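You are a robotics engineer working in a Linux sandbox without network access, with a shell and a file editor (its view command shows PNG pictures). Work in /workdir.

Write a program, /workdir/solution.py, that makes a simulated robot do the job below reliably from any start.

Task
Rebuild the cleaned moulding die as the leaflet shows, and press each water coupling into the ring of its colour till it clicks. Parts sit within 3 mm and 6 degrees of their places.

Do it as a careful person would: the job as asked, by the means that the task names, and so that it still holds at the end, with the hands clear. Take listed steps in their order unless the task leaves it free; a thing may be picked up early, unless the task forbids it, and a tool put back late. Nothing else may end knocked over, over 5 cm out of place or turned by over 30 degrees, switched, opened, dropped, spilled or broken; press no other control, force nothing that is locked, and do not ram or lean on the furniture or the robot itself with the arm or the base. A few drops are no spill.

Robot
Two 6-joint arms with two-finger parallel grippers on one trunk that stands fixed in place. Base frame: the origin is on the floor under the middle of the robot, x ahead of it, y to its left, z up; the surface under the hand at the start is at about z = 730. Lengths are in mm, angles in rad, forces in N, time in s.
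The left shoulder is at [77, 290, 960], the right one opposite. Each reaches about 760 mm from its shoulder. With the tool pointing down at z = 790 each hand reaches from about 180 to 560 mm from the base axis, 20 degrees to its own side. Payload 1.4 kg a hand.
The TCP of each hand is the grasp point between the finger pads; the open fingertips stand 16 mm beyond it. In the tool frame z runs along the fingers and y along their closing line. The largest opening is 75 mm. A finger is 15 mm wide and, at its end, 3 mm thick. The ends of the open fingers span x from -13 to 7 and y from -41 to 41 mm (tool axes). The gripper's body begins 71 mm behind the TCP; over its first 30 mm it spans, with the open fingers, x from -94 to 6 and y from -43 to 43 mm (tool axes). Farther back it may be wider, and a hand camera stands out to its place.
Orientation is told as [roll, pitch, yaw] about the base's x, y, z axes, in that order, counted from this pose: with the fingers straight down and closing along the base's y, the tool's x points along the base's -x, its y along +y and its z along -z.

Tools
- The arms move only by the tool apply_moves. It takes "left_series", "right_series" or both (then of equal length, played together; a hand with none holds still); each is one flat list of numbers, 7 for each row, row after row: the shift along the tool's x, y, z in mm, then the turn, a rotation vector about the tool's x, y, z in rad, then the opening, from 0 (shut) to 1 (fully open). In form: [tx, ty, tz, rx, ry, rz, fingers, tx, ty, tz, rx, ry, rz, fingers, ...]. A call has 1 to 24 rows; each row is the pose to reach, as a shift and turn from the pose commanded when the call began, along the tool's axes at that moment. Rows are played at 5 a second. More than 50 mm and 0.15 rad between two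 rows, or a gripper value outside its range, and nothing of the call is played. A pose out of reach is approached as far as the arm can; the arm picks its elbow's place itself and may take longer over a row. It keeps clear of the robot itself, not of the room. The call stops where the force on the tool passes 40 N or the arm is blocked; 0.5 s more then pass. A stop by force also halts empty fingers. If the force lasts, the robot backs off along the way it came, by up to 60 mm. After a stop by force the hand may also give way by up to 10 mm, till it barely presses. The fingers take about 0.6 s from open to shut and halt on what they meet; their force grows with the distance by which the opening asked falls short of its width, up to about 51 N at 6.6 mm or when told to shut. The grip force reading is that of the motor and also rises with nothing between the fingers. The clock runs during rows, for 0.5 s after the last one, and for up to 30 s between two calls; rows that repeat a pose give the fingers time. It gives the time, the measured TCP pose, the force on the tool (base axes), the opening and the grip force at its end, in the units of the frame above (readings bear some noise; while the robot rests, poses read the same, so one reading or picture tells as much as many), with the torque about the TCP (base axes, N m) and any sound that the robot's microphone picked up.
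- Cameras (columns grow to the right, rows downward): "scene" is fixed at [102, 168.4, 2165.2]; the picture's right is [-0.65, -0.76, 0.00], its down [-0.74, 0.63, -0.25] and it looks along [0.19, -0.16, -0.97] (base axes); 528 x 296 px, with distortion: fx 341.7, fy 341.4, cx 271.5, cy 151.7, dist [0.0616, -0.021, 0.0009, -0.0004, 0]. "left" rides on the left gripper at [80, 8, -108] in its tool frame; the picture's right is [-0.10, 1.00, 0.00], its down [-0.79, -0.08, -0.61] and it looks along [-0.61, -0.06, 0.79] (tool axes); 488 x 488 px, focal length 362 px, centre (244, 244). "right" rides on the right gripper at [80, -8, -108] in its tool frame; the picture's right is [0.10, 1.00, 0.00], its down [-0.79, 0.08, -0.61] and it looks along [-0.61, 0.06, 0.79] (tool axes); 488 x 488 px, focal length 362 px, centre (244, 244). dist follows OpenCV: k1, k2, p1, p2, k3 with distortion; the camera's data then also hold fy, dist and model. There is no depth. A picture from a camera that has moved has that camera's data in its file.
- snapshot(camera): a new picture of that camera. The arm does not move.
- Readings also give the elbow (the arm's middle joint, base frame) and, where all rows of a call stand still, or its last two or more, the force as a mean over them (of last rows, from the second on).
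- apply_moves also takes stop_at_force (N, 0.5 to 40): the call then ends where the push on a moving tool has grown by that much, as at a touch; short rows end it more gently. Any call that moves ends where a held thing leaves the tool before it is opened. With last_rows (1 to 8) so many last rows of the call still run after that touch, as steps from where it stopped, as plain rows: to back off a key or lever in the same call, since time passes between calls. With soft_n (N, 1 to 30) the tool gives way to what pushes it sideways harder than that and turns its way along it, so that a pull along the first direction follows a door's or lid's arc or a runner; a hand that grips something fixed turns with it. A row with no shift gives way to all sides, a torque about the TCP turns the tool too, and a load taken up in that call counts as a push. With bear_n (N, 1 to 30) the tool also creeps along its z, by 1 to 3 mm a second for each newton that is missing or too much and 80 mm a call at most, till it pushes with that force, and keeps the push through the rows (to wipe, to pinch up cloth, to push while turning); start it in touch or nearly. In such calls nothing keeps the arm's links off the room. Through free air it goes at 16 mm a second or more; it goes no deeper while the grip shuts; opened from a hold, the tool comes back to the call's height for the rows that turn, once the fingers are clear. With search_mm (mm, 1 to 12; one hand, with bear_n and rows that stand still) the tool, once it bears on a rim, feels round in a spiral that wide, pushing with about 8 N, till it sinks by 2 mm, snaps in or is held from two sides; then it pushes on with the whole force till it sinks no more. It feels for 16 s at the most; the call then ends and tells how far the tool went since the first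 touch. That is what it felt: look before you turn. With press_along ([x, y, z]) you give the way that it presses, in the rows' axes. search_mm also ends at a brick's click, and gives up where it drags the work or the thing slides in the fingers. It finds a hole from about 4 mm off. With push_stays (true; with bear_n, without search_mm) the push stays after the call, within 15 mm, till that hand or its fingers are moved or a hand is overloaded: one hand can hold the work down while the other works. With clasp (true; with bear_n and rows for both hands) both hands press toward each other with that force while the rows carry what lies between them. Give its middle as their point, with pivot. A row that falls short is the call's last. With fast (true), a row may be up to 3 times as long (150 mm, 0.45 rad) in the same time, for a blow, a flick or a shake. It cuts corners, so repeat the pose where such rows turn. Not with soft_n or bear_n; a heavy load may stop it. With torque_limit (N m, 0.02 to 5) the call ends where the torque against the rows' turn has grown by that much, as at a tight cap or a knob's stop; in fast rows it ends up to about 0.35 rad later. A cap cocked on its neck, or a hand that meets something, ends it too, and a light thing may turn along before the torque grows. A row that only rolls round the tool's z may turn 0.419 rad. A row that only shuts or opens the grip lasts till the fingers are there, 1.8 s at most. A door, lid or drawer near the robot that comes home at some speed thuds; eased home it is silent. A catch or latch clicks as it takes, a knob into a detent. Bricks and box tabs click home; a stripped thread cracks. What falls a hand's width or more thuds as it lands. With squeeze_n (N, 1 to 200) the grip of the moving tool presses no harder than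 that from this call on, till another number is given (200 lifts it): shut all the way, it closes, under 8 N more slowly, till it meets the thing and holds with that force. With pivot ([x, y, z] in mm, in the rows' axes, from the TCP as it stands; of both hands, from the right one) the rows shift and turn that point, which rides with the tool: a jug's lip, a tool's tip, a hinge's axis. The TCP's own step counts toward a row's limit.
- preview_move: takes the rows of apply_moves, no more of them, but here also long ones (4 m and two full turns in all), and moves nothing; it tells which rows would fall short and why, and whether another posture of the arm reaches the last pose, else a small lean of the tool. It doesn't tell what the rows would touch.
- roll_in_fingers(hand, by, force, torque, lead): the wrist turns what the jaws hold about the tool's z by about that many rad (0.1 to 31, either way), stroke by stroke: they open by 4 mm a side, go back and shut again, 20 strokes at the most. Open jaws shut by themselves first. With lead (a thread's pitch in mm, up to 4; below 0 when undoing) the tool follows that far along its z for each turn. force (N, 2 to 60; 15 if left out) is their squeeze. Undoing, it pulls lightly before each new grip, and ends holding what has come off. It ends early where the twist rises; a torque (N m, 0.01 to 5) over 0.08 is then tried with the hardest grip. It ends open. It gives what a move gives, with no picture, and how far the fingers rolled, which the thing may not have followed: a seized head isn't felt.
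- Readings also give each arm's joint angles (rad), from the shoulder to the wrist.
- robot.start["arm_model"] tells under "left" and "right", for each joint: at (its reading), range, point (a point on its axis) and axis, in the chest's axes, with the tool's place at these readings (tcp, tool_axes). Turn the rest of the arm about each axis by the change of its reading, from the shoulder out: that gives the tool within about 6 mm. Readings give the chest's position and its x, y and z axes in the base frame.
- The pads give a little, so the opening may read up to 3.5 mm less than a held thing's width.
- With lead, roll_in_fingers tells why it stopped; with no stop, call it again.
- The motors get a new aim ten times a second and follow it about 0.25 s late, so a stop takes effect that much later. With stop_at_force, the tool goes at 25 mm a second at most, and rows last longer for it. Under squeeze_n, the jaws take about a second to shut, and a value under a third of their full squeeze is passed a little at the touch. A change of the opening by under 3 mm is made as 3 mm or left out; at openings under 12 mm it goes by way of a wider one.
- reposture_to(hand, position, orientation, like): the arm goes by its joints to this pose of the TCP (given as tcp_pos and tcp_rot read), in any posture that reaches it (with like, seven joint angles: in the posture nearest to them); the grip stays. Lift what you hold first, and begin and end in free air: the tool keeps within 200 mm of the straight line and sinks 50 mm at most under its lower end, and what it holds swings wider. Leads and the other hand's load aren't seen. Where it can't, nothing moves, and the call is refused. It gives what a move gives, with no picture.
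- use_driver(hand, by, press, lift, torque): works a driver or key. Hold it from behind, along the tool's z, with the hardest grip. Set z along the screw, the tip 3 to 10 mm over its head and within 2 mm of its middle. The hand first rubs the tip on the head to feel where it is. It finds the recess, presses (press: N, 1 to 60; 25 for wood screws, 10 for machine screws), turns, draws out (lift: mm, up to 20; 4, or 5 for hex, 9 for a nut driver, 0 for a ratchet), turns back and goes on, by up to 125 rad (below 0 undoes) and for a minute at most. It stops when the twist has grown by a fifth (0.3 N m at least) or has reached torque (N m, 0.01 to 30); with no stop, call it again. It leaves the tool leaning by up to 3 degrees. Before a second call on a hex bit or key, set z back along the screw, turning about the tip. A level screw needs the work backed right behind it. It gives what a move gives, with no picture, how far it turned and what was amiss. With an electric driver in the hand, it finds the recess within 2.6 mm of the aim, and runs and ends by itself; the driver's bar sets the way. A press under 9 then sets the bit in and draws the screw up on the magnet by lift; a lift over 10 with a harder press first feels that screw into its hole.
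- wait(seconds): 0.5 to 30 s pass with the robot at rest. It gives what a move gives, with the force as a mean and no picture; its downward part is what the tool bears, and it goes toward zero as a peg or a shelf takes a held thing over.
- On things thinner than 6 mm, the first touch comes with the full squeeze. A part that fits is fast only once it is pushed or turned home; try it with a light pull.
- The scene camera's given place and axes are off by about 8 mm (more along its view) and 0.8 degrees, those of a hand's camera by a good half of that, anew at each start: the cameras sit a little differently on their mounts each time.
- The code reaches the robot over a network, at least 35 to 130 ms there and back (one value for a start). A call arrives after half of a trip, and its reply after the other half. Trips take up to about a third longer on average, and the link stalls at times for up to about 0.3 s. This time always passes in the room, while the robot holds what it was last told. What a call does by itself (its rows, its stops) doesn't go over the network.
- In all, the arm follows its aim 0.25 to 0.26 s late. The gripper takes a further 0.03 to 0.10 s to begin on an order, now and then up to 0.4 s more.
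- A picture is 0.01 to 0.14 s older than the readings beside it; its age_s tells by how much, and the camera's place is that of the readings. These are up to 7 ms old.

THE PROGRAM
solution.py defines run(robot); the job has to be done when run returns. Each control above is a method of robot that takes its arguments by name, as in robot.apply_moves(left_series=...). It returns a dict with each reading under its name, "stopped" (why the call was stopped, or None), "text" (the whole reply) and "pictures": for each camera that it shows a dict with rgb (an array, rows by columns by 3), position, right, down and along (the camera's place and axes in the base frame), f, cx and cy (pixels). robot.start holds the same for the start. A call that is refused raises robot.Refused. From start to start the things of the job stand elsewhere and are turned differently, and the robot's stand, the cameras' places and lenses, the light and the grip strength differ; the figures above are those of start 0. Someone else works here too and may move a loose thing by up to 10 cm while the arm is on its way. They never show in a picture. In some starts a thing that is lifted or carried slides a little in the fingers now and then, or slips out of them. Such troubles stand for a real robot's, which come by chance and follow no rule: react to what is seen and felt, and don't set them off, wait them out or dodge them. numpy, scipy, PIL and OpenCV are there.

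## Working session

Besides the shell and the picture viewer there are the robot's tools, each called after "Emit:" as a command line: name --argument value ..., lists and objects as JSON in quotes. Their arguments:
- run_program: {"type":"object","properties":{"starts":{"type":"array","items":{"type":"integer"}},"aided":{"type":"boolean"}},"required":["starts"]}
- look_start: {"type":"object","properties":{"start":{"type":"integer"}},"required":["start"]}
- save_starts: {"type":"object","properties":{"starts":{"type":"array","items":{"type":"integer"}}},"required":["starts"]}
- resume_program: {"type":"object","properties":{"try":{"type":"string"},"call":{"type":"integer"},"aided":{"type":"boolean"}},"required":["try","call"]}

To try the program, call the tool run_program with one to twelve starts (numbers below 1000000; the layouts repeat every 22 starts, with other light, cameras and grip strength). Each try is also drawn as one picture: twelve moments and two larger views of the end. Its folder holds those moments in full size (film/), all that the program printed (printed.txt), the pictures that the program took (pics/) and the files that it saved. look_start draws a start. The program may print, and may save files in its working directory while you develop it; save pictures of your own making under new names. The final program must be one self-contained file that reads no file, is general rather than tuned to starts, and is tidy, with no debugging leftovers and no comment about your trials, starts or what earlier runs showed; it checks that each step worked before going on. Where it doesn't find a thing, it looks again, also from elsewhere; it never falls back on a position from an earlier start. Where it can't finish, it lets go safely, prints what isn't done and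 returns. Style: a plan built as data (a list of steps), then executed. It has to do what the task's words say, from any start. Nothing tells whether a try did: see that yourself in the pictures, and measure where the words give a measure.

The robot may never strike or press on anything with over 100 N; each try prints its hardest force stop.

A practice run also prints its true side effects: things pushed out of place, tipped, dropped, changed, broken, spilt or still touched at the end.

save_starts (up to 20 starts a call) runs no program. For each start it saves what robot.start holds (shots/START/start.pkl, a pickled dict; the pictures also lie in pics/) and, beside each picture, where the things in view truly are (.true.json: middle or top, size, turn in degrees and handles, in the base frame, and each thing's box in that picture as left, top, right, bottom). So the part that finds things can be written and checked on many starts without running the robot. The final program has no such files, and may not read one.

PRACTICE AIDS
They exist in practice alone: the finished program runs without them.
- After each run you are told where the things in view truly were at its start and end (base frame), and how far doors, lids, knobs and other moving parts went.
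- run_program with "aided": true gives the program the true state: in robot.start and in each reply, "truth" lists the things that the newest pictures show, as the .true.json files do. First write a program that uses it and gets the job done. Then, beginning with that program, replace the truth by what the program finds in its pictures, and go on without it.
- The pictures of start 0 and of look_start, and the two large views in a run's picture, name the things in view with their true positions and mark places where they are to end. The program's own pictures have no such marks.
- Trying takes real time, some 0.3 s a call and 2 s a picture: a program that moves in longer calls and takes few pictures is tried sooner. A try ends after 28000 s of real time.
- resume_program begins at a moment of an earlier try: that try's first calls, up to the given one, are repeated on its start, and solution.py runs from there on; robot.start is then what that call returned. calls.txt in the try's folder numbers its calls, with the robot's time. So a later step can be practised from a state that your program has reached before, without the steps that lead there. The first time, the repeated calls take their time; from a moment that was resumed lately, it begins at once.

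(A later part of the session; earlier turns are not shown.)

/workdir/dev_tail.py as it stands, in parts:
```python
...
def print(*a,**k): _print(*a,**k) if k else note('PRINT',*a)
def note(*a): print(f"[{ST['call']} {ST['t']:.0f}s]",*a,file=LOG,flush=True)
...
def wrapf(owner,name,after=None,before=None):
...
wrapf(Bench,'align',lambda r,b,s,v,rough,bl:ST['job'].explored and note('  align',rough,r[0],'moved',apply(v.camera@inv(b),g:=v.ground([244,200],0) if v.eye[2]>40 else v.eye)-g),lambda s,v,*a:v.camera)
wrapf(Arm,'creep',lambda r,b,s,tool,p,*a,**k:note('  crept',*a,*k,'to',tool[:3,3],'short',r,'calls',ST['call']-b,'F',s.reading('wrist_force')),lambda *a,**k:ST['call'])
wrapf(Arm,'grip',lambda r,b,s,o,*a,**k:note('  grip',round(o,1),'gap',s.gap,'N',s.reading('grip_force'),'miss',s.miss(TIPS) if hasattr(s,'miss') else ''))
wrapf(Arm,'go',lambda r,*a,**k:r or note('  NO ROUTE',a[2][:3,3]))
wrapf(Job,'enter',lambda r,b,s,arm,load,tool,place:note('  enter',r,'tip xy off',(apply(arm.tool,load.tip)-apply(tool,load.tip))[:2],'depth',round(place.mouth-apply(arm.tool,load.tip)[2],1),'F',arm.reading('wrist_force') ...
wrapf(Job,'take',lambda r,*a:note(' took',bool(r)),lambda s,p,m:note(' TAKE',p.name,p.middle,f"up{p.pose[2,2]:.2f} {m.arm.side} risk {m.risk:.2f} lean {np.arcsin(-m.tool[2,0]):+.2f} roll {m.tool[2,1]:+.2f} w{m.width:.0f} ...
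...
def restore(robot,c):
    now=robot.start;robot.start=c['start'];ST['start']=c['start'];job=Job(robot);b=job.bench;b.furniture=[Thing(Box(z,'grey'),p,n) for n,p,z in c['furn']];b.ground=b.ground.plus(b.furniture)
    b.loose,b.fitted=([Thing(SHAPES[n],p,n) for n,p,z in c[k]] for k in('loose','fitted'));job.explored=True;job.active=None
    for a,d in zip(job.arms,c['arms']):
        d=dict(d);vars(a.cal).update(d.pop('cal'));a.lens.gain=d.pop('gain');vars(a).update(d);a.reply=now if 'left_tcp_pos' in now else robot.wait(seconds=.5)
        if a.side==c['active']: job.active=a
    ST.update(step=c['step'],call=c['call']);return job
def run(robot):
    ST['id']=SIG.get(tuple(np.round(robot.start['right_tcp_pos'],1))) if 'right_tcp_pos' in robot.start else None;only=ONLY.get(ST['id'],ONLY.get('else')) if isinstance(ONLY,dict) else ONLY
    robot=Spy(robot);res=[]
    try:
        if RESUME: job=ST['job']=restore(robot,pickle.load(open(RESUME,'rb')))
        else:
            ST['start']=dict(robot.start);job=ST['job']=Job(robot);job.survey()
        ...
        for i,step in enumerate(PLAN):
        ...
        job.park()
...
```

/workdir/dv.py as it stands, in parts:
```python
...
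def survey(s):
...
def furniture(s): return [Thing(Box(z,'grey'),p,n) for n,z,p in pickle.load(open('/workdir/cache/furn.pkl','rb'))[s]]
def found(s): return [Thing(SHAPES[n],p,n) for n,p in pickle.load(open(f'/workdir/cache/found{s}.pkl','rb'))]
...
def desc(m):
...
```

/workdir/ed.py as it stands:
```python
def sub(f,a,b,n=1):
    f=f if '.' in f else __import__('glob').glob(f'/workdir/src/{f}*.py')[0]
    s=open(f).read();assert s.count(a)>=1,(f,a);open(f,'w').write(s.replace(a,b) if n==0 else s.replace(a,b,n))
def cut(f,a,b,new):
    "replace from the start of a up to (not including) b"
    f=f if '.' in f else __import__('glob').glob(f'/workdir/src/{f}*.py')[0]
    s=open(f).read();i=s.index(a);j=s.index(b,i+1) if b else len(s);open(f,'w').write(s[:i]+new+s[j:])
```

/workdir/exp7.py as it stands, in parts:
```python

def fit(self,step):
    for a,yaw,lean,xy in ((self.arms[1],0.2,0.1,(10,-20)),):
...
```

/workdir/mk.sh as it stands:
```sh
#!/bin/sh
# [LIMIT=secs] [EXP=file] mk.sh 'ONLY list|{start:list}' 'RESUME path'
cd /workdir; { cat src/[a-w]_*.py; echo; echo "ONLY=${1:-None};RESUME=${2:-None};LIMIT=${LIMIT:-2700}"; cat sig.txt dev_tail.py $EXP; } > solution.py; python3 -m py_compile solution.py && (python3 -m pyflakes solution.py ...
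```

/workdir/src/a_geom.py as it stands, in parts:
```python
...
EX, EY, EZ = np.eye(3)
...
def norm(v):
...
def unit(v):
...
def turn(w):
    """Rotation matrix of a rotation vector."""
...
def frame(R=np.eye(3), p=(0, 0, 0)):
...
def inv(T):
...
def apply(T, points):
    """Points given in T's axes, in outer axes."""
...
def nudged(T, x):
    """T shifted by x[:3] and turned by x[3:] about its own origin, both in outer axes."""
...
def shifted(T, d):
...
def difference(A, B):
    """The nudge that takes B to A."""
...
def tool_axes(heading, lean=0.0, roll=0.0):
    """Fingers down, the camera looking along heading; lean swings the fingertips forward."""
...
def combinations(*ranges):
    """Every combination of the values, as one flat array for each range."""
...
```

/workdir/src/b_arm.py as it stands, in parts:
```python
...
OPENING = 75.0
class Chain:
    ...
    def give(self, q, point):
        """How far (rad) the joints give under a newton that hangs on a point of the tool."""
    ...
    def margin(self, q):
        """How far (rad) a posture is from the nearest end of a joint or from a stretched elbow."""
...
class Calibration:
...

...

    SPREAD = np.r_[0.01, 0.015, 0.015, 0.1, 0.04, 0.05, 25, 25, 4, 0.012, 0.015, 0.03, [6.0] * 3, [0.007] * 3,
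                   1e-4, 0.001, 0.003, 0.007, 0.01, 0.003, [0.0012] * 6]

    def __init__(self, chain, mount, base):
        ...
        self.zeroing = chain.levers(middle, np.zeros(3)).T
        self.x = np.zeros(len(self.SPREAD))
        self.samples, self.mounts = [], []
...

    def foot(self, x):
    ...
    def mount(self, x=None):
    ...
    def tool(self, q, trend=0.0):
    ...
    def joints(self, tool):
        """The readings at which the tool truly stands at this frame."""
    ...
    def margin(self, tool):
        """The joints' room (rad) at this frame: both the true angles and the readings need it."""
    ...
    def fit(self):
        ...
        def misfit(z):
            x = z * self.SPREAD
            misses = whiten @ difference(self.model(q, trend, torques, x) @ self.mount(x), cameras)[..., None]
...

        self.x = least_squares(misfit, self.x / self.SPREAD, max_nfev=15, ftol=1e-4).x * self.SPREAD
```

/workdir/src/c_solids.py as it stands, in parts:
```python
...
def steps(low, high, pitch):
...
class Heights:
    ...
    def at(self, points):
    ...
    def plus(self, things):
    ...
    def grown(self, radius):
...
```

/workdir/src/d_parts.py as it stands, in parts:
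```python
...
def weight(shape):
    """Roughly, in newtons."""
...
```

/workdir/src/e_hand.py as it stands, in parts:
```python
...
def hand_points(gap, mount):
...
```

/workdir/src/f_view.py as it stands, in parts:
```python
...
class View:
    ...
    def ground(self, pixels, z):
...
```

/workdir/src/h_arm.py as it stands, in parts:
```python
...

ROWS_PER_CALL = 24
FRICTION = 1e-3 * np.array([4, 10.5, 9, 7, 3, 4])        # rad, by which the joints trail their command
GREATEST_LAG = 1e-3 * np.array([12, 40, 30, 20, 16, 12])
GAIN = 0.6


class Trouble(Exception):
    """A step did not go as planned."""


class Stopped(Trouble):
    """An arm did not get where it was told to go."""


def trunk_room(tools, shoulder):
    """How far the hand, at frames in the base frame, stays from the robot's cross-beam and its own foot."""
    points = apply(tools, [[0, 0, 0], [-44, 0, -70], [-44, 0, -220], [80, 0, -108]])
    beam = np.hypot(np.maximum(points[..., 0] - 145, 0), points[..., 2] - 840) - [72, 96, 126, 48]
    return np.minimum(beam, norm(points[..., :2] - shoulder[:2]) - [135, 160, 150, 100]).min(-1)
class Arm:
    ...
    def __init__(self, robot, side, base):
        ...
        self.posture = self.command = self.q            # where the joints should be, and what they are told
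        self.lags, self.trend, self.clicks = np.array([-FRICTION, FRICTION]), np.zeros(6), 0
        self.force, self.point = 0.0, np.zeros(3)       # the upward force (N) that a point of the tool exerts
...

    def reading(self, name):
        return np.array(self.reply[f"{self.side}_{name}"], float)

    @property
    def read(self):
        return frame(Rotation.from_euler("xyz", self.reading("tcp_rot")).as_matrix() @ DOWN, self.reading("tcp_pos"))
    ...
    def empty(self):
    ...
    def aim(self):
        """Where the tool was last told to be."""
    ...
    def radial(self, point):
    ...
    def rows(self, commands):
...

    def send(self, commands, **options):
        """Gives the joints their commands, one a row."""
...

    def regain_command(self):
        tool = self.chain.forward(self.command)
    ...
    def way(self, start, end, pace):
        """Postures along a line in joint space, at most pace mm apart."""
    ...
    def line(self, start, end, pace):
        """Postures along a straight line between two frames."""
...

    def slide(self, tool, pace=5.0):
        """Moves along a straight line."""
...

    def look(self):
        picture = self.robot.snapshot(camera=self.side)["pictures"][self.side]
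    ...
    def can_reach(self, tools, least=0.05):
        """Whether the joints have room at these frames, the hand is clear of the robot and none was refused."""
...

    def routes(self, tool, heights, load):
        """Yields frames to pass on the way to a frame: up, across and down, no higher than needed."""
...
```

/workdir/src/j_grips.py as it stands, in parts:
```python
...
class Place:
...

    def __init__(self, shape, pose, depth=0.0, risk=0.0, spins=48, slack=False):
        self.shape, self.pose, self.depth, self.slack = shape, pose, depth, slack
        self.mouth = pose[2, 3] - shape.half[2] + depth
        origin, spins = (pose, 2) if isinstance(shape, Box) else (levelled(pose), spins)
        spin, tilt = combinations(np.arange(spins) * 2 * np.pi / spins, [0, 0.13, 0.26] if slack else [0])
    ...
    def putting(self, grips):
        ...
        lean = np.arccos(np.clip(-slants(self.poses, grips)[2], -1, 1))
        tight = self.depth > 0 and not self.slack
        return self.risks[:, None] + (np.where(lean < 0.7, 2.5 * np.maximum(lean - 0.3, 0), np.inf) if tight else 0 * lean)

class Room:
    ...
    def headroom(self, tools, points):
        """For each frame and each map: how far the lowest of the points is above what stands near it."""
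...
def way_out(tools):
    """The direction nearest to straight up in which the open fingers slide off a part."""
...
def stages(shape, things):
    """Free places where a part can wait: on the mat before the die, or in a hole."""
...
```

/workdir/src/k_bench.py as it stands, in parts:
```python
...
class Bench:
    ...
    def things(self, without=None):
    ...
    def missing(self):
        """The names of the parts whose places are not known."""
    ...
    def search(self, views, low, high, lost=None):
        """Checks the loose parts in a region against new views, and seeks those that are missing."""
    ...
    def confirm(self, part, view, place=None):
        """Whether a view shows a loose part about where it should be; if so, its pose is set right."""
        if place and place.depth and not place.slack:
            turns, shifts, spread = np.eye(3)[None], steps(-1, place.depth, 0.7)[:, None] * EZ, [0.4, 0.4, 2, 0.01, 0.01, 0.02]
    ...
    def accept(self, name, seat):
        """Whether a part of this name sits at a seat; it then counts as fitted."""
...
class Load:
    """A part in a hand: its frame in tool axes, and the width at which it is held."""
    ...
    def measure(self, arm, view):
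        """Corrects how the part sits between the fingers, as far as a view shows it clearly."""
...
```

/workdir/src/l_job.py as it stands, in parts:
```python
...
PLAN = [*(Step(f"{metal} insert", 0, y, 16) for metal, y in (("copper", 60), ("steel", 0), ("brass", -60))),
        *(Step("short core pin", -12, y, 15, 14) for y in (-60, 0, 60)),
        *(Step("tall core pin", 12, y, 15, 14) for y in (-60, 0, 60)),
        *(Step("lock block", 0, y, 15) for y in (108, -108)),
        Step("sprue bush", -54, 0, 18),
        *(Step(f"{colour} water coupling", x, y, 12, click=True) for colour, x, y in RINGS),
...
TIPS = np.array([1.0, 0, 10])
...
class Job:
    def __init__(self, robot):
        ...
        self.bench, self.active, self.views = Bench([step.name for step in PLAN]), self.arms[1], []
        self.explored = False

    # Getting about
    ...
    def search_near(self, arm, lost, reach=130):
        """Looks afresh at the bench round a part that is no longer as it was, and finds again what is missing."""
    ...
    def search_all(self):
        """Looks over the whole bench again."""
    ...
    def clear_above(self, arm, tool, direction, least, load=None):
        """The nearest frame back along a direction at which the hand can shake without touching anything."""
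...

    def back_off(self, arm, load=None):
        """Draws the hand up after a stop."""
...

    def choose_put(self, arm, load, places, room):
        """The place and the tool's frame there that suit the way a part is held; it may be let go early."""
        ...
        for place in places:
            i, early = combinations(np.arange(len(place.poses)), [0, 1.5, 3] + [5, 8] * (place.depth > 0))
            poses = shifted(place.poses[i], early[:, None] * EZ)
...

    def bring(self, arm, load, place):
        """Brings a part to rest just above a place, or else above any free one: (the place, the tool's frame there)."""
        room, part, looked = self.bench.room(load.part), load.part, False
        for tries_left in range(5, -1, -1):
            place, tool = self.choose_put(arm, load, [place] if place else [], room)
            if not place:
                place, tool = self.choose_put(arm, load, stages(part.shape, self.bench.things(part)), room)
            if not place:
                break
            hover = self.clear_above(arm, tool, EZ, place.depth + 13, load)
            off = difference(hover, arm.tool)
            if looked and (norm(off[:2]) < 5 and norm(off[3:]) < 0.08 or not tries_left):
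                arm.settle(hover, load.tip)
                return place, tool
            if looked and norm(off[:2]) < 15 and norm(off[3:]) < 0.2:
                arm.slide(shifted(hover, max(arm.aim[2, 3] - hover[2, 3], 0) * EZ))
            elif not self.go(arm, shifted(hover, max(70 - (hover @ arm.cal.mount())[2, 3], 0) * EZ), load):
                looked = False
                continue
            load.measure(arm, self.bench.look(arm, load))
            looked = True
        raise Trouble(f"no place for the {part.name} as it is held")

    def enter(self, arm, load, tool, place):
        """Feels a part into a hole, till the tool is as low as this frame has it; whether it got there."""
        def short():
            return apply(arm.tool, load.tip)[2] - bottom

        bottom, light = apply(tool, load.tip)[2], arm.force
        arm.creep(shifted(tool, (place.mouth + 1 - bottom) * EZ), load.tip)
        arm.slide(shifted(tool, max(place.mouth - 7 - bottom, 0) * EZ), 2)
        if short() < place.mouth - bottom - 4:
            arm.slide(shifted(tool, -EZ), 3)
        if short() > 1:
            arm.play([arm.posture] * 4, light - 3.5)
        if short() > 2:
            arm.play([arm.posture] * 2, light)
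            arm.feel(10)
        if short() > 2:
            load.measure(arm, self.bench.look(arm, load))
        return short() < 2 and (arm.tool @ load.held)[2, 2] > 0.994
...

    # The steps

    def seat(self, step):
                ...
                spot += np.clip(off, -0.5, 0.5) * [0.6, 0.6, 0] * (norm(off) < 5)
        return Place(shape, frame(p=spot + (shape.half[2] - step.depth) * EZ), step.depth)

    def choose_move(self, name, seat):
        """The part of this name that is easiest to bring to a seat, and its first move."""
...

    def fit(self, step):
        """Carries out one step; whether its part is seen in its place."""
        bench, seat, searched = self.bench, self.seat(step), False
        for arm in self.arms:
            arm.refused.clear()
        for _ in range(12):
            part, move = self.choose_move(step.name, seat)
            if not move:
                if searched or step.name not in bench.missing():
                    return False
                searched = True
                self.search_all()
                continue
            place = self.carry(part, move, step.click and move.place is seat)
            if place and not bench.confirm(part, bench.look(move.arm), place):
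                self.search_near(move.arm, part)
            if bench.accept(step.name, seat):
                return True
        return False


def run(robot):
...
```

```bash
cd /workdir; cp -r src old/src_022; cat > e1.py <<'E'
from ed import *
cut('h_arm','ROWS_PER_CALL = 24','def trunk_room','''ROWS_PER_CALL = 24
FRICTION = 1e-3 * np.array([4, 10.5, 9, 7, 3, 4])       # rad, by which the joints trail their command
TREMBLE = 0.018 * np.array([0.6, 1, -1, 1, 1, 1])       # rad, a little more than the joints stick


class Trouble(Exception):
    """Something did not go as planned."""


class Stopped(Trouble):
    """An arm did not get where it was told to go."""


class Dropped(Trouble):
    """A hand that should hold a part is empty."""


''')
cut('h_arm','        self.lags, self.trend, self.clicks','    def reading','''        self.trim, self.trend = np.zeros((2, 6))        # what they are told on top, and which way they last went
        self.force, self.point = 0.0, np.zeros(3)       # the upward force (N) that a point of the tool exerts
        self.opening, self.in_step, self.refused, self.clicks = OPENING, True, [], 0

''')
cut('h_arm','    @property\n    def empty','    @property\n    def tool','')
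cut('h_arm','    def send(self','    def regain_command','''    def send(self, commands):
        """Gives the joints their commands, one a row."""
        while len(commands):
            count = max(1, (np.abs(commands[:ROWS_PER_CALL] - self.command).sum(1) < 2.5).cumprod().sum())
            self.reply = self.robot.apply_moves(**self.rows(commands[:count]))
            self.command, commands, text = commands[count - 1], commands[count:], self.reply["text"]
            self.clicks += bool(re.search("heard.*(snap|click)", text))
            if self.reply["stopped"] or "out of reach" in text:
                self.lose_command()
                kind = Dropped if "left the tool" in text else Stopped
                raise kind(f"{self.side} arm: {(self.reply['stopped'] or 'out of reach').split(';')[0]}")
            if self.opening == 0 and self.gap < 3:
                self.posture = self.q
                raise Dropped(f"the {self.side} hand is empty")

    def play(self, postures, force=None, shake=None):
        """Goes through postures, one a row, while the force changes evenly.

        Each joint is told more by what friction and force take from it.
        """
        postures, force = np.asarray(postures), self.force if force is None else force
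        trends = np.array(list(itertools.accumulate(np.diff([self.posture, *postures], axis=0) / 0.002,
                                                    lambda trend, step: np.clip(trend + step, -1, 1), initial=self.trend)))
        forces = np.linspace(self.force, force, len(postures) + 1)[1:, None]
        commands = postures + self.trim + forces * self.chain.give(postures, self.point)
        self.force, self.posture, self.trend = force, postures[-1], trends[-1] * (shake is None)
        self.send(commands + (trends[1:] * FRICTION if shake is None else shake))

    def bear(self, force, rows=2):
        """Changes the upward force, where the tool stands."""
        self.play([self.posture] * rows, force)

    def relax(self):
        """Takes off whatever the joints push with."""
        self.posture, self.trend = self.q, np.zeros(6)
        self.bear(0.0, 2 + int(abs(self.force) / 4))

    def lose_command(self):
        """After the robot has stopped by itself, the measured pose has to stand in for the commanded one."""
        self.posture = self.command = self.q
        self.force, self.trim, self.trend, self.in_step = 0.0, np.zeros(6), np.zeros(6), False

''')
cut('h_arm','    def slide(self','    def look(self','''    def slide(self, tool, pace=5.0, force=None):
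        """Moves along a straight line."""
        self.play(self.line(self.aim, tool, pace), force)

    def go(self, tool, heights, load=np.zeros((0, 3))):
        """Travels to a frame over whatever stands in the way; False if no way is found."""
        if not self.in_step:
            self.regain_command()
        for across in itertools.islice(self.routes(tool, heights, load), 5):
            postures = [*self.line(self.aim, across[0], 20)]
            for q in self.cal.joints(across[1:]):
                postures += [postures[-1], *self.way(postures[-1], q, 25 if len(load) else 40)]
            postures += [postures[-1]] * 2 + [*self.line(across[-1], tool, 15)] + [self.cal.joints(tool)] * 2
            some = np.array(postures)[np.linspace(0, len(postures) - 1, 20).astype(int)]
            if "fall short" not in self.robot.preview_move(**self.rows(some))["text"]:
                self.trim = np.zeros(6)
                try:
                    self.play(postures)
                    return True
                except Stopped as trouble:
                    print(trouble)
                    break
        self.refused.append(tool)
        return False

    def tremble(self):
        """Comes to rest with a dying shake, which frees the joints from their friction."""
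        swings = np.repeat(np.linspace(1, 0, 10) * (-1.0) ** np.arange(10), 2)
        self.play([self.posture] * len(swings), shake=swings[:, None] * TREMBLE)

    def miss(self, point):
        """What a point of the tool lacks of being where it should be."""
        return apply(self.aim, point) - apply(self.tool, point)

    def make_up(self, nudge):
        """Tells the joints that much more from now on."""
        self.trim = self.trim + self.cal.joints(nudged(self.aim, nudge)) - self.cal.joints(self.aim)

    def settle(self, tool, point):
        """Brings a point of the tool to rest where this frame has it."""
        self.slide(tool, 10)
        for _ in range(3):
            self.tremble()
            if norm(self.miss(point) * [1, 1, 0.2]) < 1.2:
                break
            self.make_up(0.7 * difference(self.aim, self.tool))

    def creep(self, tool, point):
        """Steers a point of the tool down along a straight line in small steps; False if something holds it up."""
        for posture in self.line(self.aim, tool, 3):
            self.play([posture])
            if self.miss(point)[2] < -7:
                return False
            self.make_up(np.r_[np.clip(0.45 * self.miss(point), -1, 1), 0, 0, 0])
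        return True

    def approach(self, tool, point, within, back=EZ):
        """Creeps to a frame, and again from a little farther back as long as it ends too far aside."""
        for tries_left in (2, 1, 0):
            if not self.creep(tool, point):
                return False
            if norm(self.miss(point)[:2]) < within or not tries_left:
                return True
            self.slide(shifted(tool, 11 * back))

    def grip(self, opening, rows=3):
        self.opening = float(np.clip(opening, 0, OPENING))
        self.send(np.array([self.command] * rows))

''')
cut('h_arm','    def routes(self',None,'''    def ascent(self, tool, level):
        """Frames on the way from this one up to a level: straight up as far as the arm reaches, then drawn in."""
        upright = shifted(tool, steps(0, max(level - tool[2, 3], 0), 5)[:, None] * EZ)
        reached = (self.cal.margin(upright) > 0.01).cumprod().sum()
        if reached == len(upright):
            return upright[-1:]
        drawn = shifted(upright[-1], steps(10, 120, 10)[:, None] * unit((self.foot - tool[:3, 3]) * [1, 1, 0]))
        return np.array([upright[max(reached - 1, 0)], drawn[(self.cal.margin(drawn) > 0.03).argmax()]])

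    def routes(self, tool, heights, load):
        """Yields the frames to pass between rising from here and sinking to a frame, no higher than needed."""
        start, points = self.aim, np.vstack([hand_points(max(self.opening, self.gap), self.cal.mount()), load])
        heights, bearing = heights.grown(8), (self.radial(start[:3, 3]) + self.radial(tool[:3, 3])) / 2
        middle = frame(tool_axes(bearing, 0.15), self.foot + 330 * (turn(bearing * EZ) @ EX))
        for strict, level in itertools.product((True, False), (-20, 5, 30, 50, 70, 90, 110, 135, 160)):
            up, down = self.ascent(start, level), self.ascent(tool, level)[::-1]
            middle[2, 3] = max(level, 100)
            for across in (np.array([*up, *down]), np.array([*up, middle, *down])):
                corners = self.cal.joints(across[0 if strict else len(up) - 1:])
                passed = self.cal.tool(np.vstack([np.linspace(a, b, 50) for a, b in zip(corners, corners[1:])]))
                if (self.can_reach(passed[3:], 0.0 if strict else -0.05).all()
                        and heights.headroom(apply(passed, points)).min() > 13):
                    yield across
''')
sub('b_arm','''                   1e-4, 0.001, 0.003, 0.007, 0.01, 0.003, [0.0012] * 6]
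''','''                   1e-4, 0.001, 0.002, 0.005, 0.007, 0.003, [0.0008] * 6]
    USUAL = 1e-3 * np.r_[np.zeros(18), 0, 0.5, 1.1, 7, 17, 0.2, -2.2, -0.7, -0.3, -0.4, -0.6, -0.4]
''')
sub('b_arm','self.x = np.zeros(len(self.SPREAD))','self.x = self.USUAL')
sub('b_arm','x = z * self.SPREAD','x = self.USUAL + z * self.SPREAD')
sub('b_arm','''        self.x = least_squares(misfit, self.x / self.SPREAD, max_nfev=15, ftol=1e-4).x * self.SPREAD''','''        z = least_squares(misfit, (self.x - self.USUAL) / self.SPREAD, max_nfev=15, ftol=1e-4).x
        self.x = self.USUAL + z * self.SPREAD''')
E
python3 e1.py; cat t4.py; cat evald.py | head -40
```

```text
exec(open('dv.py').read())
if __name__=='__main__':
  for s in map(int,sys.argv[1:]):
    arms=mkarms(s);F=found(s);fixed=Heights.table().plus([BOARD,DIE]+RACKS+furniture(s));done=[];print('==',s,arms[1].foot.round())
    for name,x,y,z,d in SEATS:
        t=time.time();goal=Place(SHAPES[name],frame(p=[x,y,z]),d);best=None
        for p in [f for f in F if f.name==name]:
            others=[f for f in F if f is not p];room=Room(fixed.plus(done),others);m=first_move(arms,p,[goal],[],room)
            if m is None or m.risk>1.6: m=first_move(arms,p,[goal],stages(p.shape,others+done),room)
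            if m and (best is None or m.risk<best[0].risk): best=m,p,room,others
        if best is None:
            p=[f for f in F if f.name==name][0];print(name,'NONE',p.middle.round(),p.pose[2,2].round(2));F.remove(p);done.append(Thing(p.shape,goal.pose,name));continue
        m,p,room,others=best;o=[desc(m)];p0=p.middle.round()
        while m.place is not goal and len(o)<5:
            p.pose=m.place.pose;m=first_move(arms,p,[goal],stages(p.shape,others+done),room);o.append(desc(m))
        p.pose=goal.pose;F.remove(p);done.append(p)
        if best[0].risk>1.3 or len(sys.argv)<3: print(name[:12],p0,' | '.join(o),f'{time.time()-t:.1f}s',flush=True)
exec(open('dv.py').read())
WANT={"copper insert":1,"brass insert":1,"steel insert":1,"lock block":2,"sprue bush":1,"blue water coupling":2,"red water coupling":2,"guide pillar":3,"thick guide pillar":1,"tall core pin":3,"short core pin":3}
def err(a,b):
    if isinstance(a.shape,Turned): ang=np.arccos(np.clip(a.pose[:3,2]@b.pose[:3,2],-1,1))
    else: ang=min(norm(turn_of(a.pose[:3,:3]@np.diag(d)@b.pose[:3,:3].T)) for d in ([1,1,1],[-1,-1,1]))
    return norm(a.middle-b.middle),np.degrees(ang)
if __name__=='__main__':
 for s in map(int,sys.argv[1:]):
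    S,V=survey(s);T=truth(s);t=time.time();Q=Search(V,[DIE]+RACKS+furniture(s),[-226,-540],[250,540]);F=Q.find([k for k,n in WANT.items() for _ in range(n)]);o=[]
    for f in F:
        m=[x for x in T if x.name==f.name and norm(x.middle-f.middle)<12];d=f'{f.name[:11]}@{f.middle.round(0)} m{f.merit:.2f}'
        if not m: o+=['NEW '+d]*int(f.merit<.66)
        else:
            e=err(f,m[0]);T.remove(m[0])
            if e[0]>2 or e[1]>4: o.append(f'OFF {e[0]:.1f}mm {e[1]:.0f}deg '+d)
            elif f.merit<.66: o.append('weak '+d)
    o+=[f'MISS {x.name} {x.middle.round(0)}' for x in T]
    rej=[r for r in sorted(Q.rivals,key=lambda r:-r.merit) if not any(norm(r.middle-f.middle)<15 for f in F)]
    print(s,len(F),f'{time.time()-t:.0f}s','best false',[(r.name[:9],r.middle.round(0).tolist(),round(float(r.merit),2)) for r in rej[:1]],*['\n    '+x for x in o],flush=True)
    pickle.dump([(f.name,f.pose) for f in F],open(f'cache/found{s}.pkl','wb'))
```

```bash
cd /workdir; cat > e2.py <<'E'
from ed import *
sub('h_arm','self.bear(0.0, 2 + int(abs(self.force) / 4))','self.bear(0.0)')
cut('l_job','    def back_off(self','    def choose_put','''    def let_go(self, arm, opening):
        """Opens the fingers and draws the hand up."""
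        arm.opening = 0.0 if arm.gap > 3 and not arm.opening else min(opening, OPENING)
        with contextlib.suppress(Trouble):
            arm.relax()
        with contextlib.suppress(Trouble):
            arm.grip(opening)
            arm.slide(self.clear_above(arm, arm.aim, way_out(arm.aim), 25), 6)

    def take(self, part, move):
        """Grips a part; None if it turns out not to be as the move assumes."""
        arm, before = move.arm, part.pose
        arm.opening = min(move.width + 2 * move.play, OPENING)
        hover = self.clear_above(arm, move.tool, way_out(move.tool), 25)
        if not self.go(arm, hover):
            return None
        if not self.bench.confirm(part, self.bench.look(arm)):
            self.search_near(arm, part)
            return None
        if norm(difference(part.pose, before) * [1, 1, 1, 20, 20, 20]) > 3.5:
            return None
        hover, tool = part.pose @ inv(before) @ np.array([hover, move.tool])
        arm.settle(hover, TIPS)
        if not arm.approach(tool, TIPS, 2.2, way_out(tool)) or arm.miss(TIPS)[2] < -4.5:
            raise Trouble(f"something is in the way at the {part.name}")
        shift = apply(inv(arm.tool), part.middle) - move.held[:3, 3]
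        load = Load(part, shifted(move.held, shift * [1, 0, 1]), move.width)
        arm.grip(0)
        if not -4.5 < arm.gap - move.width < 2.5:
            raise Trouble(f"the grip on the {part.name} is not as it should be")
        arm.point = load.held[:3, 3]
        return load

    def lift(self, arm, load):
        """Lifts a part clear of what is round it; False if it does not follow a light pull."""
        arm.relax()
        arm.bear(weight(load.part.shape))
        start, clear = arm.tool, self.clear_above(arm, arm.aim, EZ, 0, load)
        for rise in (12, 22):
            if clear[2, 3] - start[2, 3] > 8 and arm.tool[2, 3] - start[2, 3] < 5:
                arm.slide(shifted(start, rise * EZ), 4)
        if arm.miss(arm.point)[2] > 15:
            return False
        arm.slide(shifted(clear, max(arm.aim[2, 3] - clear[2, 3], 0) * EZ), 6)
        return True

''')
cut('l_job','    def bring(self','    # The steps','''    def bring(self, arm, load, place):
        """Brings a part to rest just above a place, or else above any free one: (the place, the tool's frame there)."""
        room, part, looked, settled = self.bench.room(load.part), load.part, False, False
        for tries_left in range(7, -1, -1):
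            place, tool = self.choose_put(arm, load, [place] if place else [], room)
            if not place:
                place, tool = self.choose_put(arm, load, stages(part.shape, self.bench.things(part)), room)
            if not place:
                break
            hover = self.clear_above(arm, tool, EZ, place.depth + 13, load)
            off = difference(hover, arm.tool)
            if looked and (norm(off[:2]) < 5 and norm(off[3:]) < 0.08 or not tries_left):
                if not settled:
                    arm.settle(hover, load.tip)
                if settled or not place.tight or not tries_left:
                    return place, tool
                settled = True
            elif looked and norm(off[:2]) < 15 and norm(off[3:]) < 0.2:
                arm.slide(shifted(hover, max(arm.aim[2, 3] - hover[2, 3], 0) * EZ))
                settled = False
            elif self.go(arm, shifted(hover, max(70 - (hover @ arm.cal.mount())[2, 3], 0) * EZ), load):
                looked, settled = True, False
            else:
                looked = False
                continue
            load.measure(arm, self.bench.look(arm, load))
        raise Trouble(f"there is no place for the {part.name} as it is held")

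    def enter(self, arm, load, tool, place):
        """Lowers a part into a tight hole; as long as it lands on the rim, it tries the likeliest spot that is left."""
        def lowered(depth):
            return shifted(tool, [*spot, place.mouth - depth - bottom[2]])

        def reached():
            return place.mouth - apply(arm.tool, load.tip)[2]

        def caught(at):
            return 0.85 * np.exp(-(norm(spots - at[..., None, :]) / 1.3) ** 4)

        bottom, light = apply(tool, load.tip), arm.force
        spots = np.column_stack(combinations(*[steps(-3.5, 3.5, 0.5)] * 2))
        sight_line = unit((bottom - apply(tool, arm.cal.mount()[:3, 3]))[:2])
        odds = (1 + (spots ** 2).sum(1) - 0.5 * (spots @ sight_line) ** 2) ** -2.5
        for _ in range(8):
            spot = spots[(caught(spots) @ odds).argmax()]
            if not arm.approach(lowered(-1.5), load.tip, 1.6):
                break
            arm.slide(lowered(8), 2)
            if reached() < 4.5:
                arm.bear(light - 2.5, 3)
            if reached() > 4.5:
                full = place.mouth - bottom[2]
                arm.slide(lowered(full + 1), 3, light)
                if reached() < full - 1.5:
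                    arm.bear(light - 4, 4)
                return
            odds *= 1 - caught((apply(arm.tool, load.tip) - bottom)[:2])
            arm.slide(lowered(-11), 5, light)
        raise Trouble(f"the {load.part.name} does not go in")

    def press(self, arm, load):
        """Pushes straight down, harder and harder, till it clicks."""
        clicks = arm.clicks
        with contextlib.suppress(Stopped):
            for force in (6, 11, *range(14, 33, 2)):
                if arm.clicks == clicks:
                    arm.bear(-force)
            arm.bear(0.0, 6)
        if arm.clicks == clicks:
            raise Trouble(f"the {load.part.name} does not click")
        self.fast = True

    def put(self, arm, load, place, click):
        """Puts a part down; the place that it went to."""
        wanted = place
        place, tool = self.bring(arm, load, place)
        if not place.tight:
            arm.creep(tool, load.tip)
        else:
            self.enter(arm, load, tool, place)
            if click and place is wanted:
                self.press(arm, load)
        load.part.pose = frame((place.pose if place.slack else tool @ load.held)[:3, :3], place.pose[:3, 3])
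        return place

    def deliver(self, arm, load, place, click):
        """Takes a gripped part to a place, or to a free one if that fails; None if it is left anywhere else."""
        for place in [place] * 2 + [None] * 2:
            if not self.lift(arm, load):
                self.fast = True
                return None
            try:
                return self.put(arm, load, place, click)
            except Dropped:
                raise
            except Trouble as trouble:
                print(trouble)
        points = np.vstack([hand_points(load.width, arm.cal.mount()), load.points])
        arm.creep(shifted(arm.aim, -self.heights(load.part).headroom(apply(arm.tool, points)) * EZ), load.tip)
        return None

    def carry(self, part, move, click=False):
        """Makes one move of a part, and then sees where the part is."""
        arm, load, place = move.arm, None, None
        try:
            load = self.take(part, move)
            if not load:
                return
            place = self.deliver(arm, load, move.place, click)
        except Trouble as trouble:
            print(trouble)
        if load and not place:
            part.pose = arm.tool @ load.held
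        self.let_go(arm, move.width + (10 if load else 2 * move.play))
        if not place or not self.bench.confirm(part, self.bench.look(arm), place):
            self.search_near(arm, part)

''')
cut('l_job','    def fit(self','def run(','''    def fit(self, step):
        """Carries out one step; whether its part is seen in its place."""
        bench, seat, searched = self.bench, self.seat(step), False
        for arm in self.arms:
            arm.refused.clear()
        for _ in range(12):
            part, move = self.choose_move(step.name, seat)
            if not move:
                if searched or step.name not in bench.missing():
                    return False
                searched = True
                self.search_all()
                continue
            self.fast = False
            self.carry(part, move, step.click and move.place is seat)
            if (self.fast or not step.click) and bench.accept(step.name, seat):
                return True
        return False


''')
sub('l_job','        self.explored = False\n','        self.explored, self.fast = False, False\n')
sub('j_grips','''        self.mouth = pose[2, 3] - shape.half[2] + depth
''','''        self.mouth, self.tight = pose[2, 3] - shape.half[2] + depth, depth > 0 and not slack
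''')
sub('j_grips','''        tight = self.depth > 0 and not self.slack
''','')
sub('j_grips','if tight else 0 * lean','if self.tight else 0 * lean')
sub('k_bench','if place and place.depth and not place.slack:','if place and place.tight:')
sub('dev_tail.py',"'short',r,'calls'","r,'miss',s.miss(p),'calls'")
sub('dev_tail.py',"wrapf(Arm,'go',","wrapf(Arm,'settle',lambda r,b,s,tool,p:note('  settled',s.miss(p),'calls',ST['call']-b),lambda *a,**k:ST['call'])\nwrapf(Arm,'bear',lambda r,b,s,f,*a:f<0 and note('  bear',round(f,1),'miss',s.miss(s.point),'F',s.reading('wrist_force')))\nwrapf(Job,'lift',lambda r,b,s,arm,load:r or note('  STUCK'))\nwrapf(Arm,'go',")
E
python3 e2.py; ./mk.sh None
```

```text
(no output)
```

```bash
cd /workdir; cat > e3.py <<'E'
from ed import *
sub('l_job','''        arm.opening = 0.0 if arm.gap > 3 and not arm.opening else min(opening, OPENING)
''','')
sub('l_job','''        arm.relax()
        arm.bear(weight(load.part.shape))''','''        arm.bear(weight(load.part.shape))''')
cut('l_job','    def put(self','    def carry(self','''    def put(self, arm, load, place):
        """Puts a part down; the place that it went to."""
        place, tool = self.bring(arm, load, place)
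        if place.tight:
            self.enter(arm, load, tool, place)
        else:
            arm.creep(tool, load.tip)
        if place.click:
            self.press(arm, load)
        load.part.pose = frame((place.pose if place.slack else tool @ load.held)[:3, :3], place.pose[:3, 3])
        return place

    def deliver(self, arm, load, place):
        """Takes a gripped part to a place, or to a free one if that fails; None if it is left anywhere else."""
        for place in [place] * 2 + [None] * 2:
            try:
                if self.lift(arm, load):
                    return self.put(arm, load, place)
                self.fast = True
                return None
            except Dropped:
                raise
            except Trouble as trouble:
                print(trouble)
        points = np.vstack([hand_points(load.width, arm.cal.mount()), load.points])
        arm.creep(shifted(arm.aim, -self.heights(load.part).headroom(apply(arm.tool, points)) * EZ), load.tip)
        return None

''')
sub('l_job','def carry(self, part, move, click=False)','def carry(self, part, move)')
sub('l_job','move.place, click)','move.place)')
sub('l_job','self.carry(part, move, step.click and move.place is seat)','self.carry(part, move)')
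sub('l_job','* EZ), step.depth)','* EZ), step.depth, click=step.click)')
sub('l_job','''            i, early = combinations(np.arange(len(place.poses)), [0, 1.5, 3] + [5, 8] * (place.depth > 0))''','''            heights = [0] if place.click else [0, 1.5, 3] + [5, 8] * (place.depth > 0)
            i, early = combinations(np.arange(len(place.poses)), heights)''')
sub('j_grips','spins=48, slack=False):\n        self.shape, self.pose, self.depth, self.slack = shape, pose, depth, slack','spins=48, slack=False, click=False):\n        self.shape, self.pose, self.depth, self.slack, self.click = shape, pose, depth, slack, click')
sub('dev_tail.py',"d=dict(d);vars(a.cal).update(d.pop('cal'));a.lens.gain=d.pop('gain');vars(a).update(d);a.reply","d=dict(d);vars(a.cal).update(d.pop('cal'));a.lens.gain=d.pop('gain');d.pop('lags',0);vars(a).update(d);a.reply")
sub('dev_tail.py',"note('  enter',r,'tip","note('  enter','tip")
E
python3 e3.py; ls runs/018_start18/ck*; LIMIT=500 ./mk.sh '[13]' '"/workdir/runs/018_start18/ck13_157.pkl"'
```

```text
runs/018_start18/ck13_157.pkl
```

Emit:
resume_program --try "018_start18" --call 157 --aided true

```text
start 18: the program ran to its end; ended at 306 s after 66 calls; force stops 0; side effects: none; picture: runs/023_start18/film.png
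truly, at the start (base frame, mm): copper insert middle [570.0, 122.0, 751.0], turned -139.0 degrees; tall core pin middle [443.0, 134.0, 761.0], turned 175.0 degrees; steel insert middle [291.0, 372.0, 753.0], turned -78.0 degrees; short core pin middle [498.0, 384.0, 754.0], turned -108.0 degrees; tall core pin middle [476.0, 130.0, 761.0], turned -149.0 degrees; brass insert middle [328.0, 260.0, 753.0], turned -90.0 degrees; short core pin middle [465.0, 182.0, 755.0], turned -19.0 degrees; tall core pin middle [381.0, 362.0, 761.0], turned -74.0 degrees; thick guide pillar middle [521.0, -353.0, 774.0], turned -170.0 degrees; guide pillar middle [520.0, -207.0, 774.0], turned 123.0 degrees; guide pillar middle [428.0, -203.0, 774.0], turned 18.0 degrees; guide pillar middle [551.0, -459.0, 766.0], turned 100.0 degrees; lock block middle [323.0, -320.0, 753.0], turned -90.0 degrees; lock block middle [450.0, -446.0, 753.0], turned 3.0 degrees; sprue bush middle [539.0, -87.0, 753.0], turned -118.0 degrees; blue water coupling middle [570.0, -144.0, 740.0], turned 2.0 degrees
truly, at the end (base frame, mm): copper insert middle [570.0, 122.0, 751.0], turned -139.0 degrees; short core pin middle [527.0, 348.0, 754.0], turned -108.0 degrees; tall core pin middle [443.0, 134.0, 761.0], turned 175.0 degrees; steel insert middle [291.0, 372.0, 753.0], turned -78.0 degrees; short core pin middle [498.0, 384.0, 754.0], turned -108.0 degrees; tall core pin middle [476.0, 130.0, 761.0], turned -149.0 degrees; brass insert middle [328.0, 260.0, 753.0], turned -90.0 degrees; short core pin middle [464.0, 161.0, 744.0], turned -2.0 degrees; tall core pin middle [381.0, 362.0, 761.0], turned -74.0 degrees; thick guide pillar middle [521.0, -353.0, 774.0], turned -170.0 degrees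; guide pillar middle [520.0, -207.0, 774.0], turned 123.0 degrees; guide pillar middle [428.0, -203.0, 774.0], turned 18.0 degrees; guide pillar middle [551.0, -459.0, 766.0], turned 100.0 degrees; lock block middle [323.0, -320.0, 753.0], turned -90.0 degrees; lock block middle [450.0, -446.0, 753.0], turned 3.0 degrees; sprue bush middle [539.0, -87.0, 753.0], turned -118.0 degrees
+ real 81 cpu 5 MB 216
```

```bash
cd /workdir; python3 lg.py 023_start18 0 1500 'took True' 80
```

```text
157 STEP 13 redC 58 20 real 0
157 TAKE redC [68.6 -235.5 -15.7] up1.00 right risk 1.05 lean +0.26 roll +0.00 w17+9 held [2.3 0 14.9] -> [58 20 7] 1
161 align True 130 moved [-0.2 0.1 0.1]
161 align False 131 moved [-0.2 0.1 0]
161 fit see 0.84 d [0.9 1 -0.1] at [69.5 -234.5 -15.9] ERR [1.5 -0.5 0.1] tilt 0/0
165 settled [-1.9 -0.3 -1.7] calls 4
174 crept to [69.4 -236.2 -0.9] True miss [0.5 0 -1] calls 9 F [1.1 -0.8 2.8]
175 grip 0 gap 15.5 N 53 miss [1.5 0.1 -0.1]
183 align True 179 moved [-0.1 -0.8 -0.3]
183 fit hand 0.78 d [0.7 0 1] at [3.2 0 16.8] ERR [-0.5 0.3 1.6] tilt 1/1
185 align True 201 moved [0.3 -1.2 0.2]
185 fit hand 0.86 d [0 0 0.4] at [3.2 0.1 17.2] ERR [-0.5 -0.1 0.9] tilt 0/1
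187 align True 212 moved [-0.1 -1.1 -0.6]
187 fit hand 0.77 d [-0.3 0 0.3] at [2.9 0 17.5] ERR [-0.4 0 0.8] tilt 1/1
190 settled [0.6 0.1 2.8] calls 3
191 align True 214 moved [-0.7 -0.3 -0.6]
191 fit hand 0.83 d [-0.1 0.1 0.3] at [2.8 0.1 17.7] ERR [-0.1 0.1 0] tilt 1/1
193 align True 220 moved [-0.7 -0.6 -1.2]
193 fit hand 0.76 d [-0.2 -0.1 0.2] at [2.7 0 17.9] ERR [0.3 -0.5 0.5] tilt 1/1
195 settled [-0.9 0.6 1.6] calls 2
196 align True 234 moved [0.1 -1.2 -0.6]
196 fit hand 0.81 d [-0.1 0.1 0.2] at [2.6 0.1 18.1] ERR [1.1 0 -0.1] tilt 0/1
196 brought [58 20 7] lean +0.27 early 0
200 crept to [56.8 18 38.6] True miss [-0.6 1.3 1.4] calls 4 F [0.9 1.1 0.1]
202 bear -2.1 miss [0.1 1.1 -7.4] F [-0.4 -1 5.7]
207 crept to [56.8 18.5 38.6] True miss [-0.6 -0.3 -1.5] calls 4 F [0.8 0.1 0.1]
209 enter [0.1 0.6] depth 10.6 F [0 0.3 0.1]
210 bear -6 miss [0.6 0.4 -1] F [-0.7 -0.7 6.3]
211 bear -11 miss [0.8 1 -0.3] F [-0.7 0 13.7]
212 bear -14 miss [0.7 1.5 0] F [1.3 -0.3 16.3]
213 bear -16 miss [1.3 1.1 0.8] F [0.4 -1.5 18.5]
214 bear -18 miss [1.3 1.2 1.2] F [-0.6 -1.1 19]
215 TEXT apply_moves None | heard: snap
215 bear -20 miss [1.1 2.4 2.4] F [-1.6 -0.8 21.4]
218 grip 26.8 gap 26.5 N 0.3 miss [1.6 1.2 2.3]
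220 align True 225 moved [0.4 -1.9 -0.7]
220 fit see 0.81 d [0.2 0.1 0.4] at [58.2 20.1 7.4] ERR [0.2 -0.1 0.4] tilt 0/0
220 RESULT True
```

View /workdir/runs/023_start18/film.png

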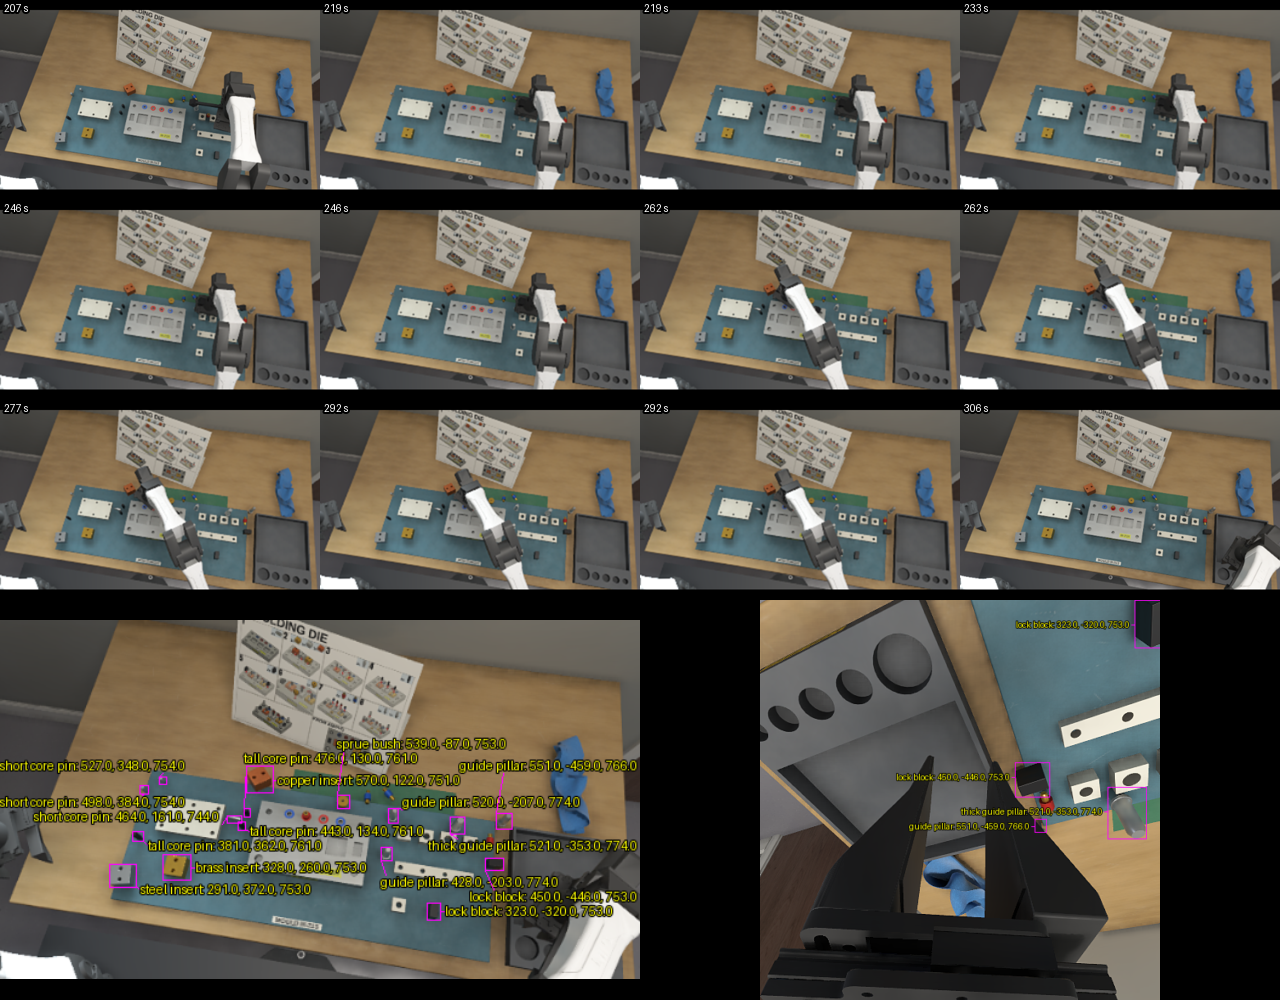

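```bash
cd /workdir; cat > t9.py <<'E'
exec(open('dv.py').read())
def mkjob(s):
    S,V=survey(s);R=type('R',(),{'start':S['start']})();job=Job(R)
    for a in job.arms:
        c=S['cals'][a.side];a.cal.base,a.cal.x=c.base,c.x
    b=job.bench;b.furniture=furniture(s);b.ground=b.ground.plus(b.furniture);b.loose=found(s);job.explored=True;return job
if __name__=='__main__':
  for s in map(int,sys.argv[1:]):
    job=mkjob(s);t0=time.time();o=[];n=0
    def carry(part,m):
        o.append(f"{part.name.replace(' water coupling','C').replace(' core pin','P').replace('guide ','')}{part.middle.round().astype(int).tolist()}{'^' if part.pose[2,2]>.9 else '_'} {desc(m)}");part.pose=m.place.pose;job.fast=True;R.append(m.risk)
    job.carry=carry;job.search_all=lambda:None
    print('==',s,job.arms[1].foot.round(),job.bench.missing())
    for i,step in enumerate(PLAN):
        o.clear();R=[];ok=job.fit(step);n+=len(o)
        if not ok:
            print(i,step.name,'FAIL',[(p.middle.round().tolist(),round(float(p.pose[2,2]),2)) for p in job.bench.loose if p.name==step.name],o)
            for p in [p for p in job.bench.loose if p.name==step.name][:1]: p.pose=job.seat(step).pose;job.bench.accept(step.name,job.seat(step))
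        elif max(R)>float(__import__('os').environ.get('RISK',4.5)): print(i,' | '.join(o))
    print('  carries',n,f'{time.time()-t0:.0f}s',flush=True)
E
ulimit -v 2500000; export OMP_NUM_THREADS=1; (python3 t9.py 0 1 2 3 4 5 6 7 8 9 > o1 2>&1 &  python3 t9.py 10 11 12 13 14 15 16 17 18 19 > o2 2>&1; wait); cut -c1-260 o1 o2
```

```text
Still running in the background as job /tmp/bash_jobs.1000/347e122680eb (pid 7544).
```

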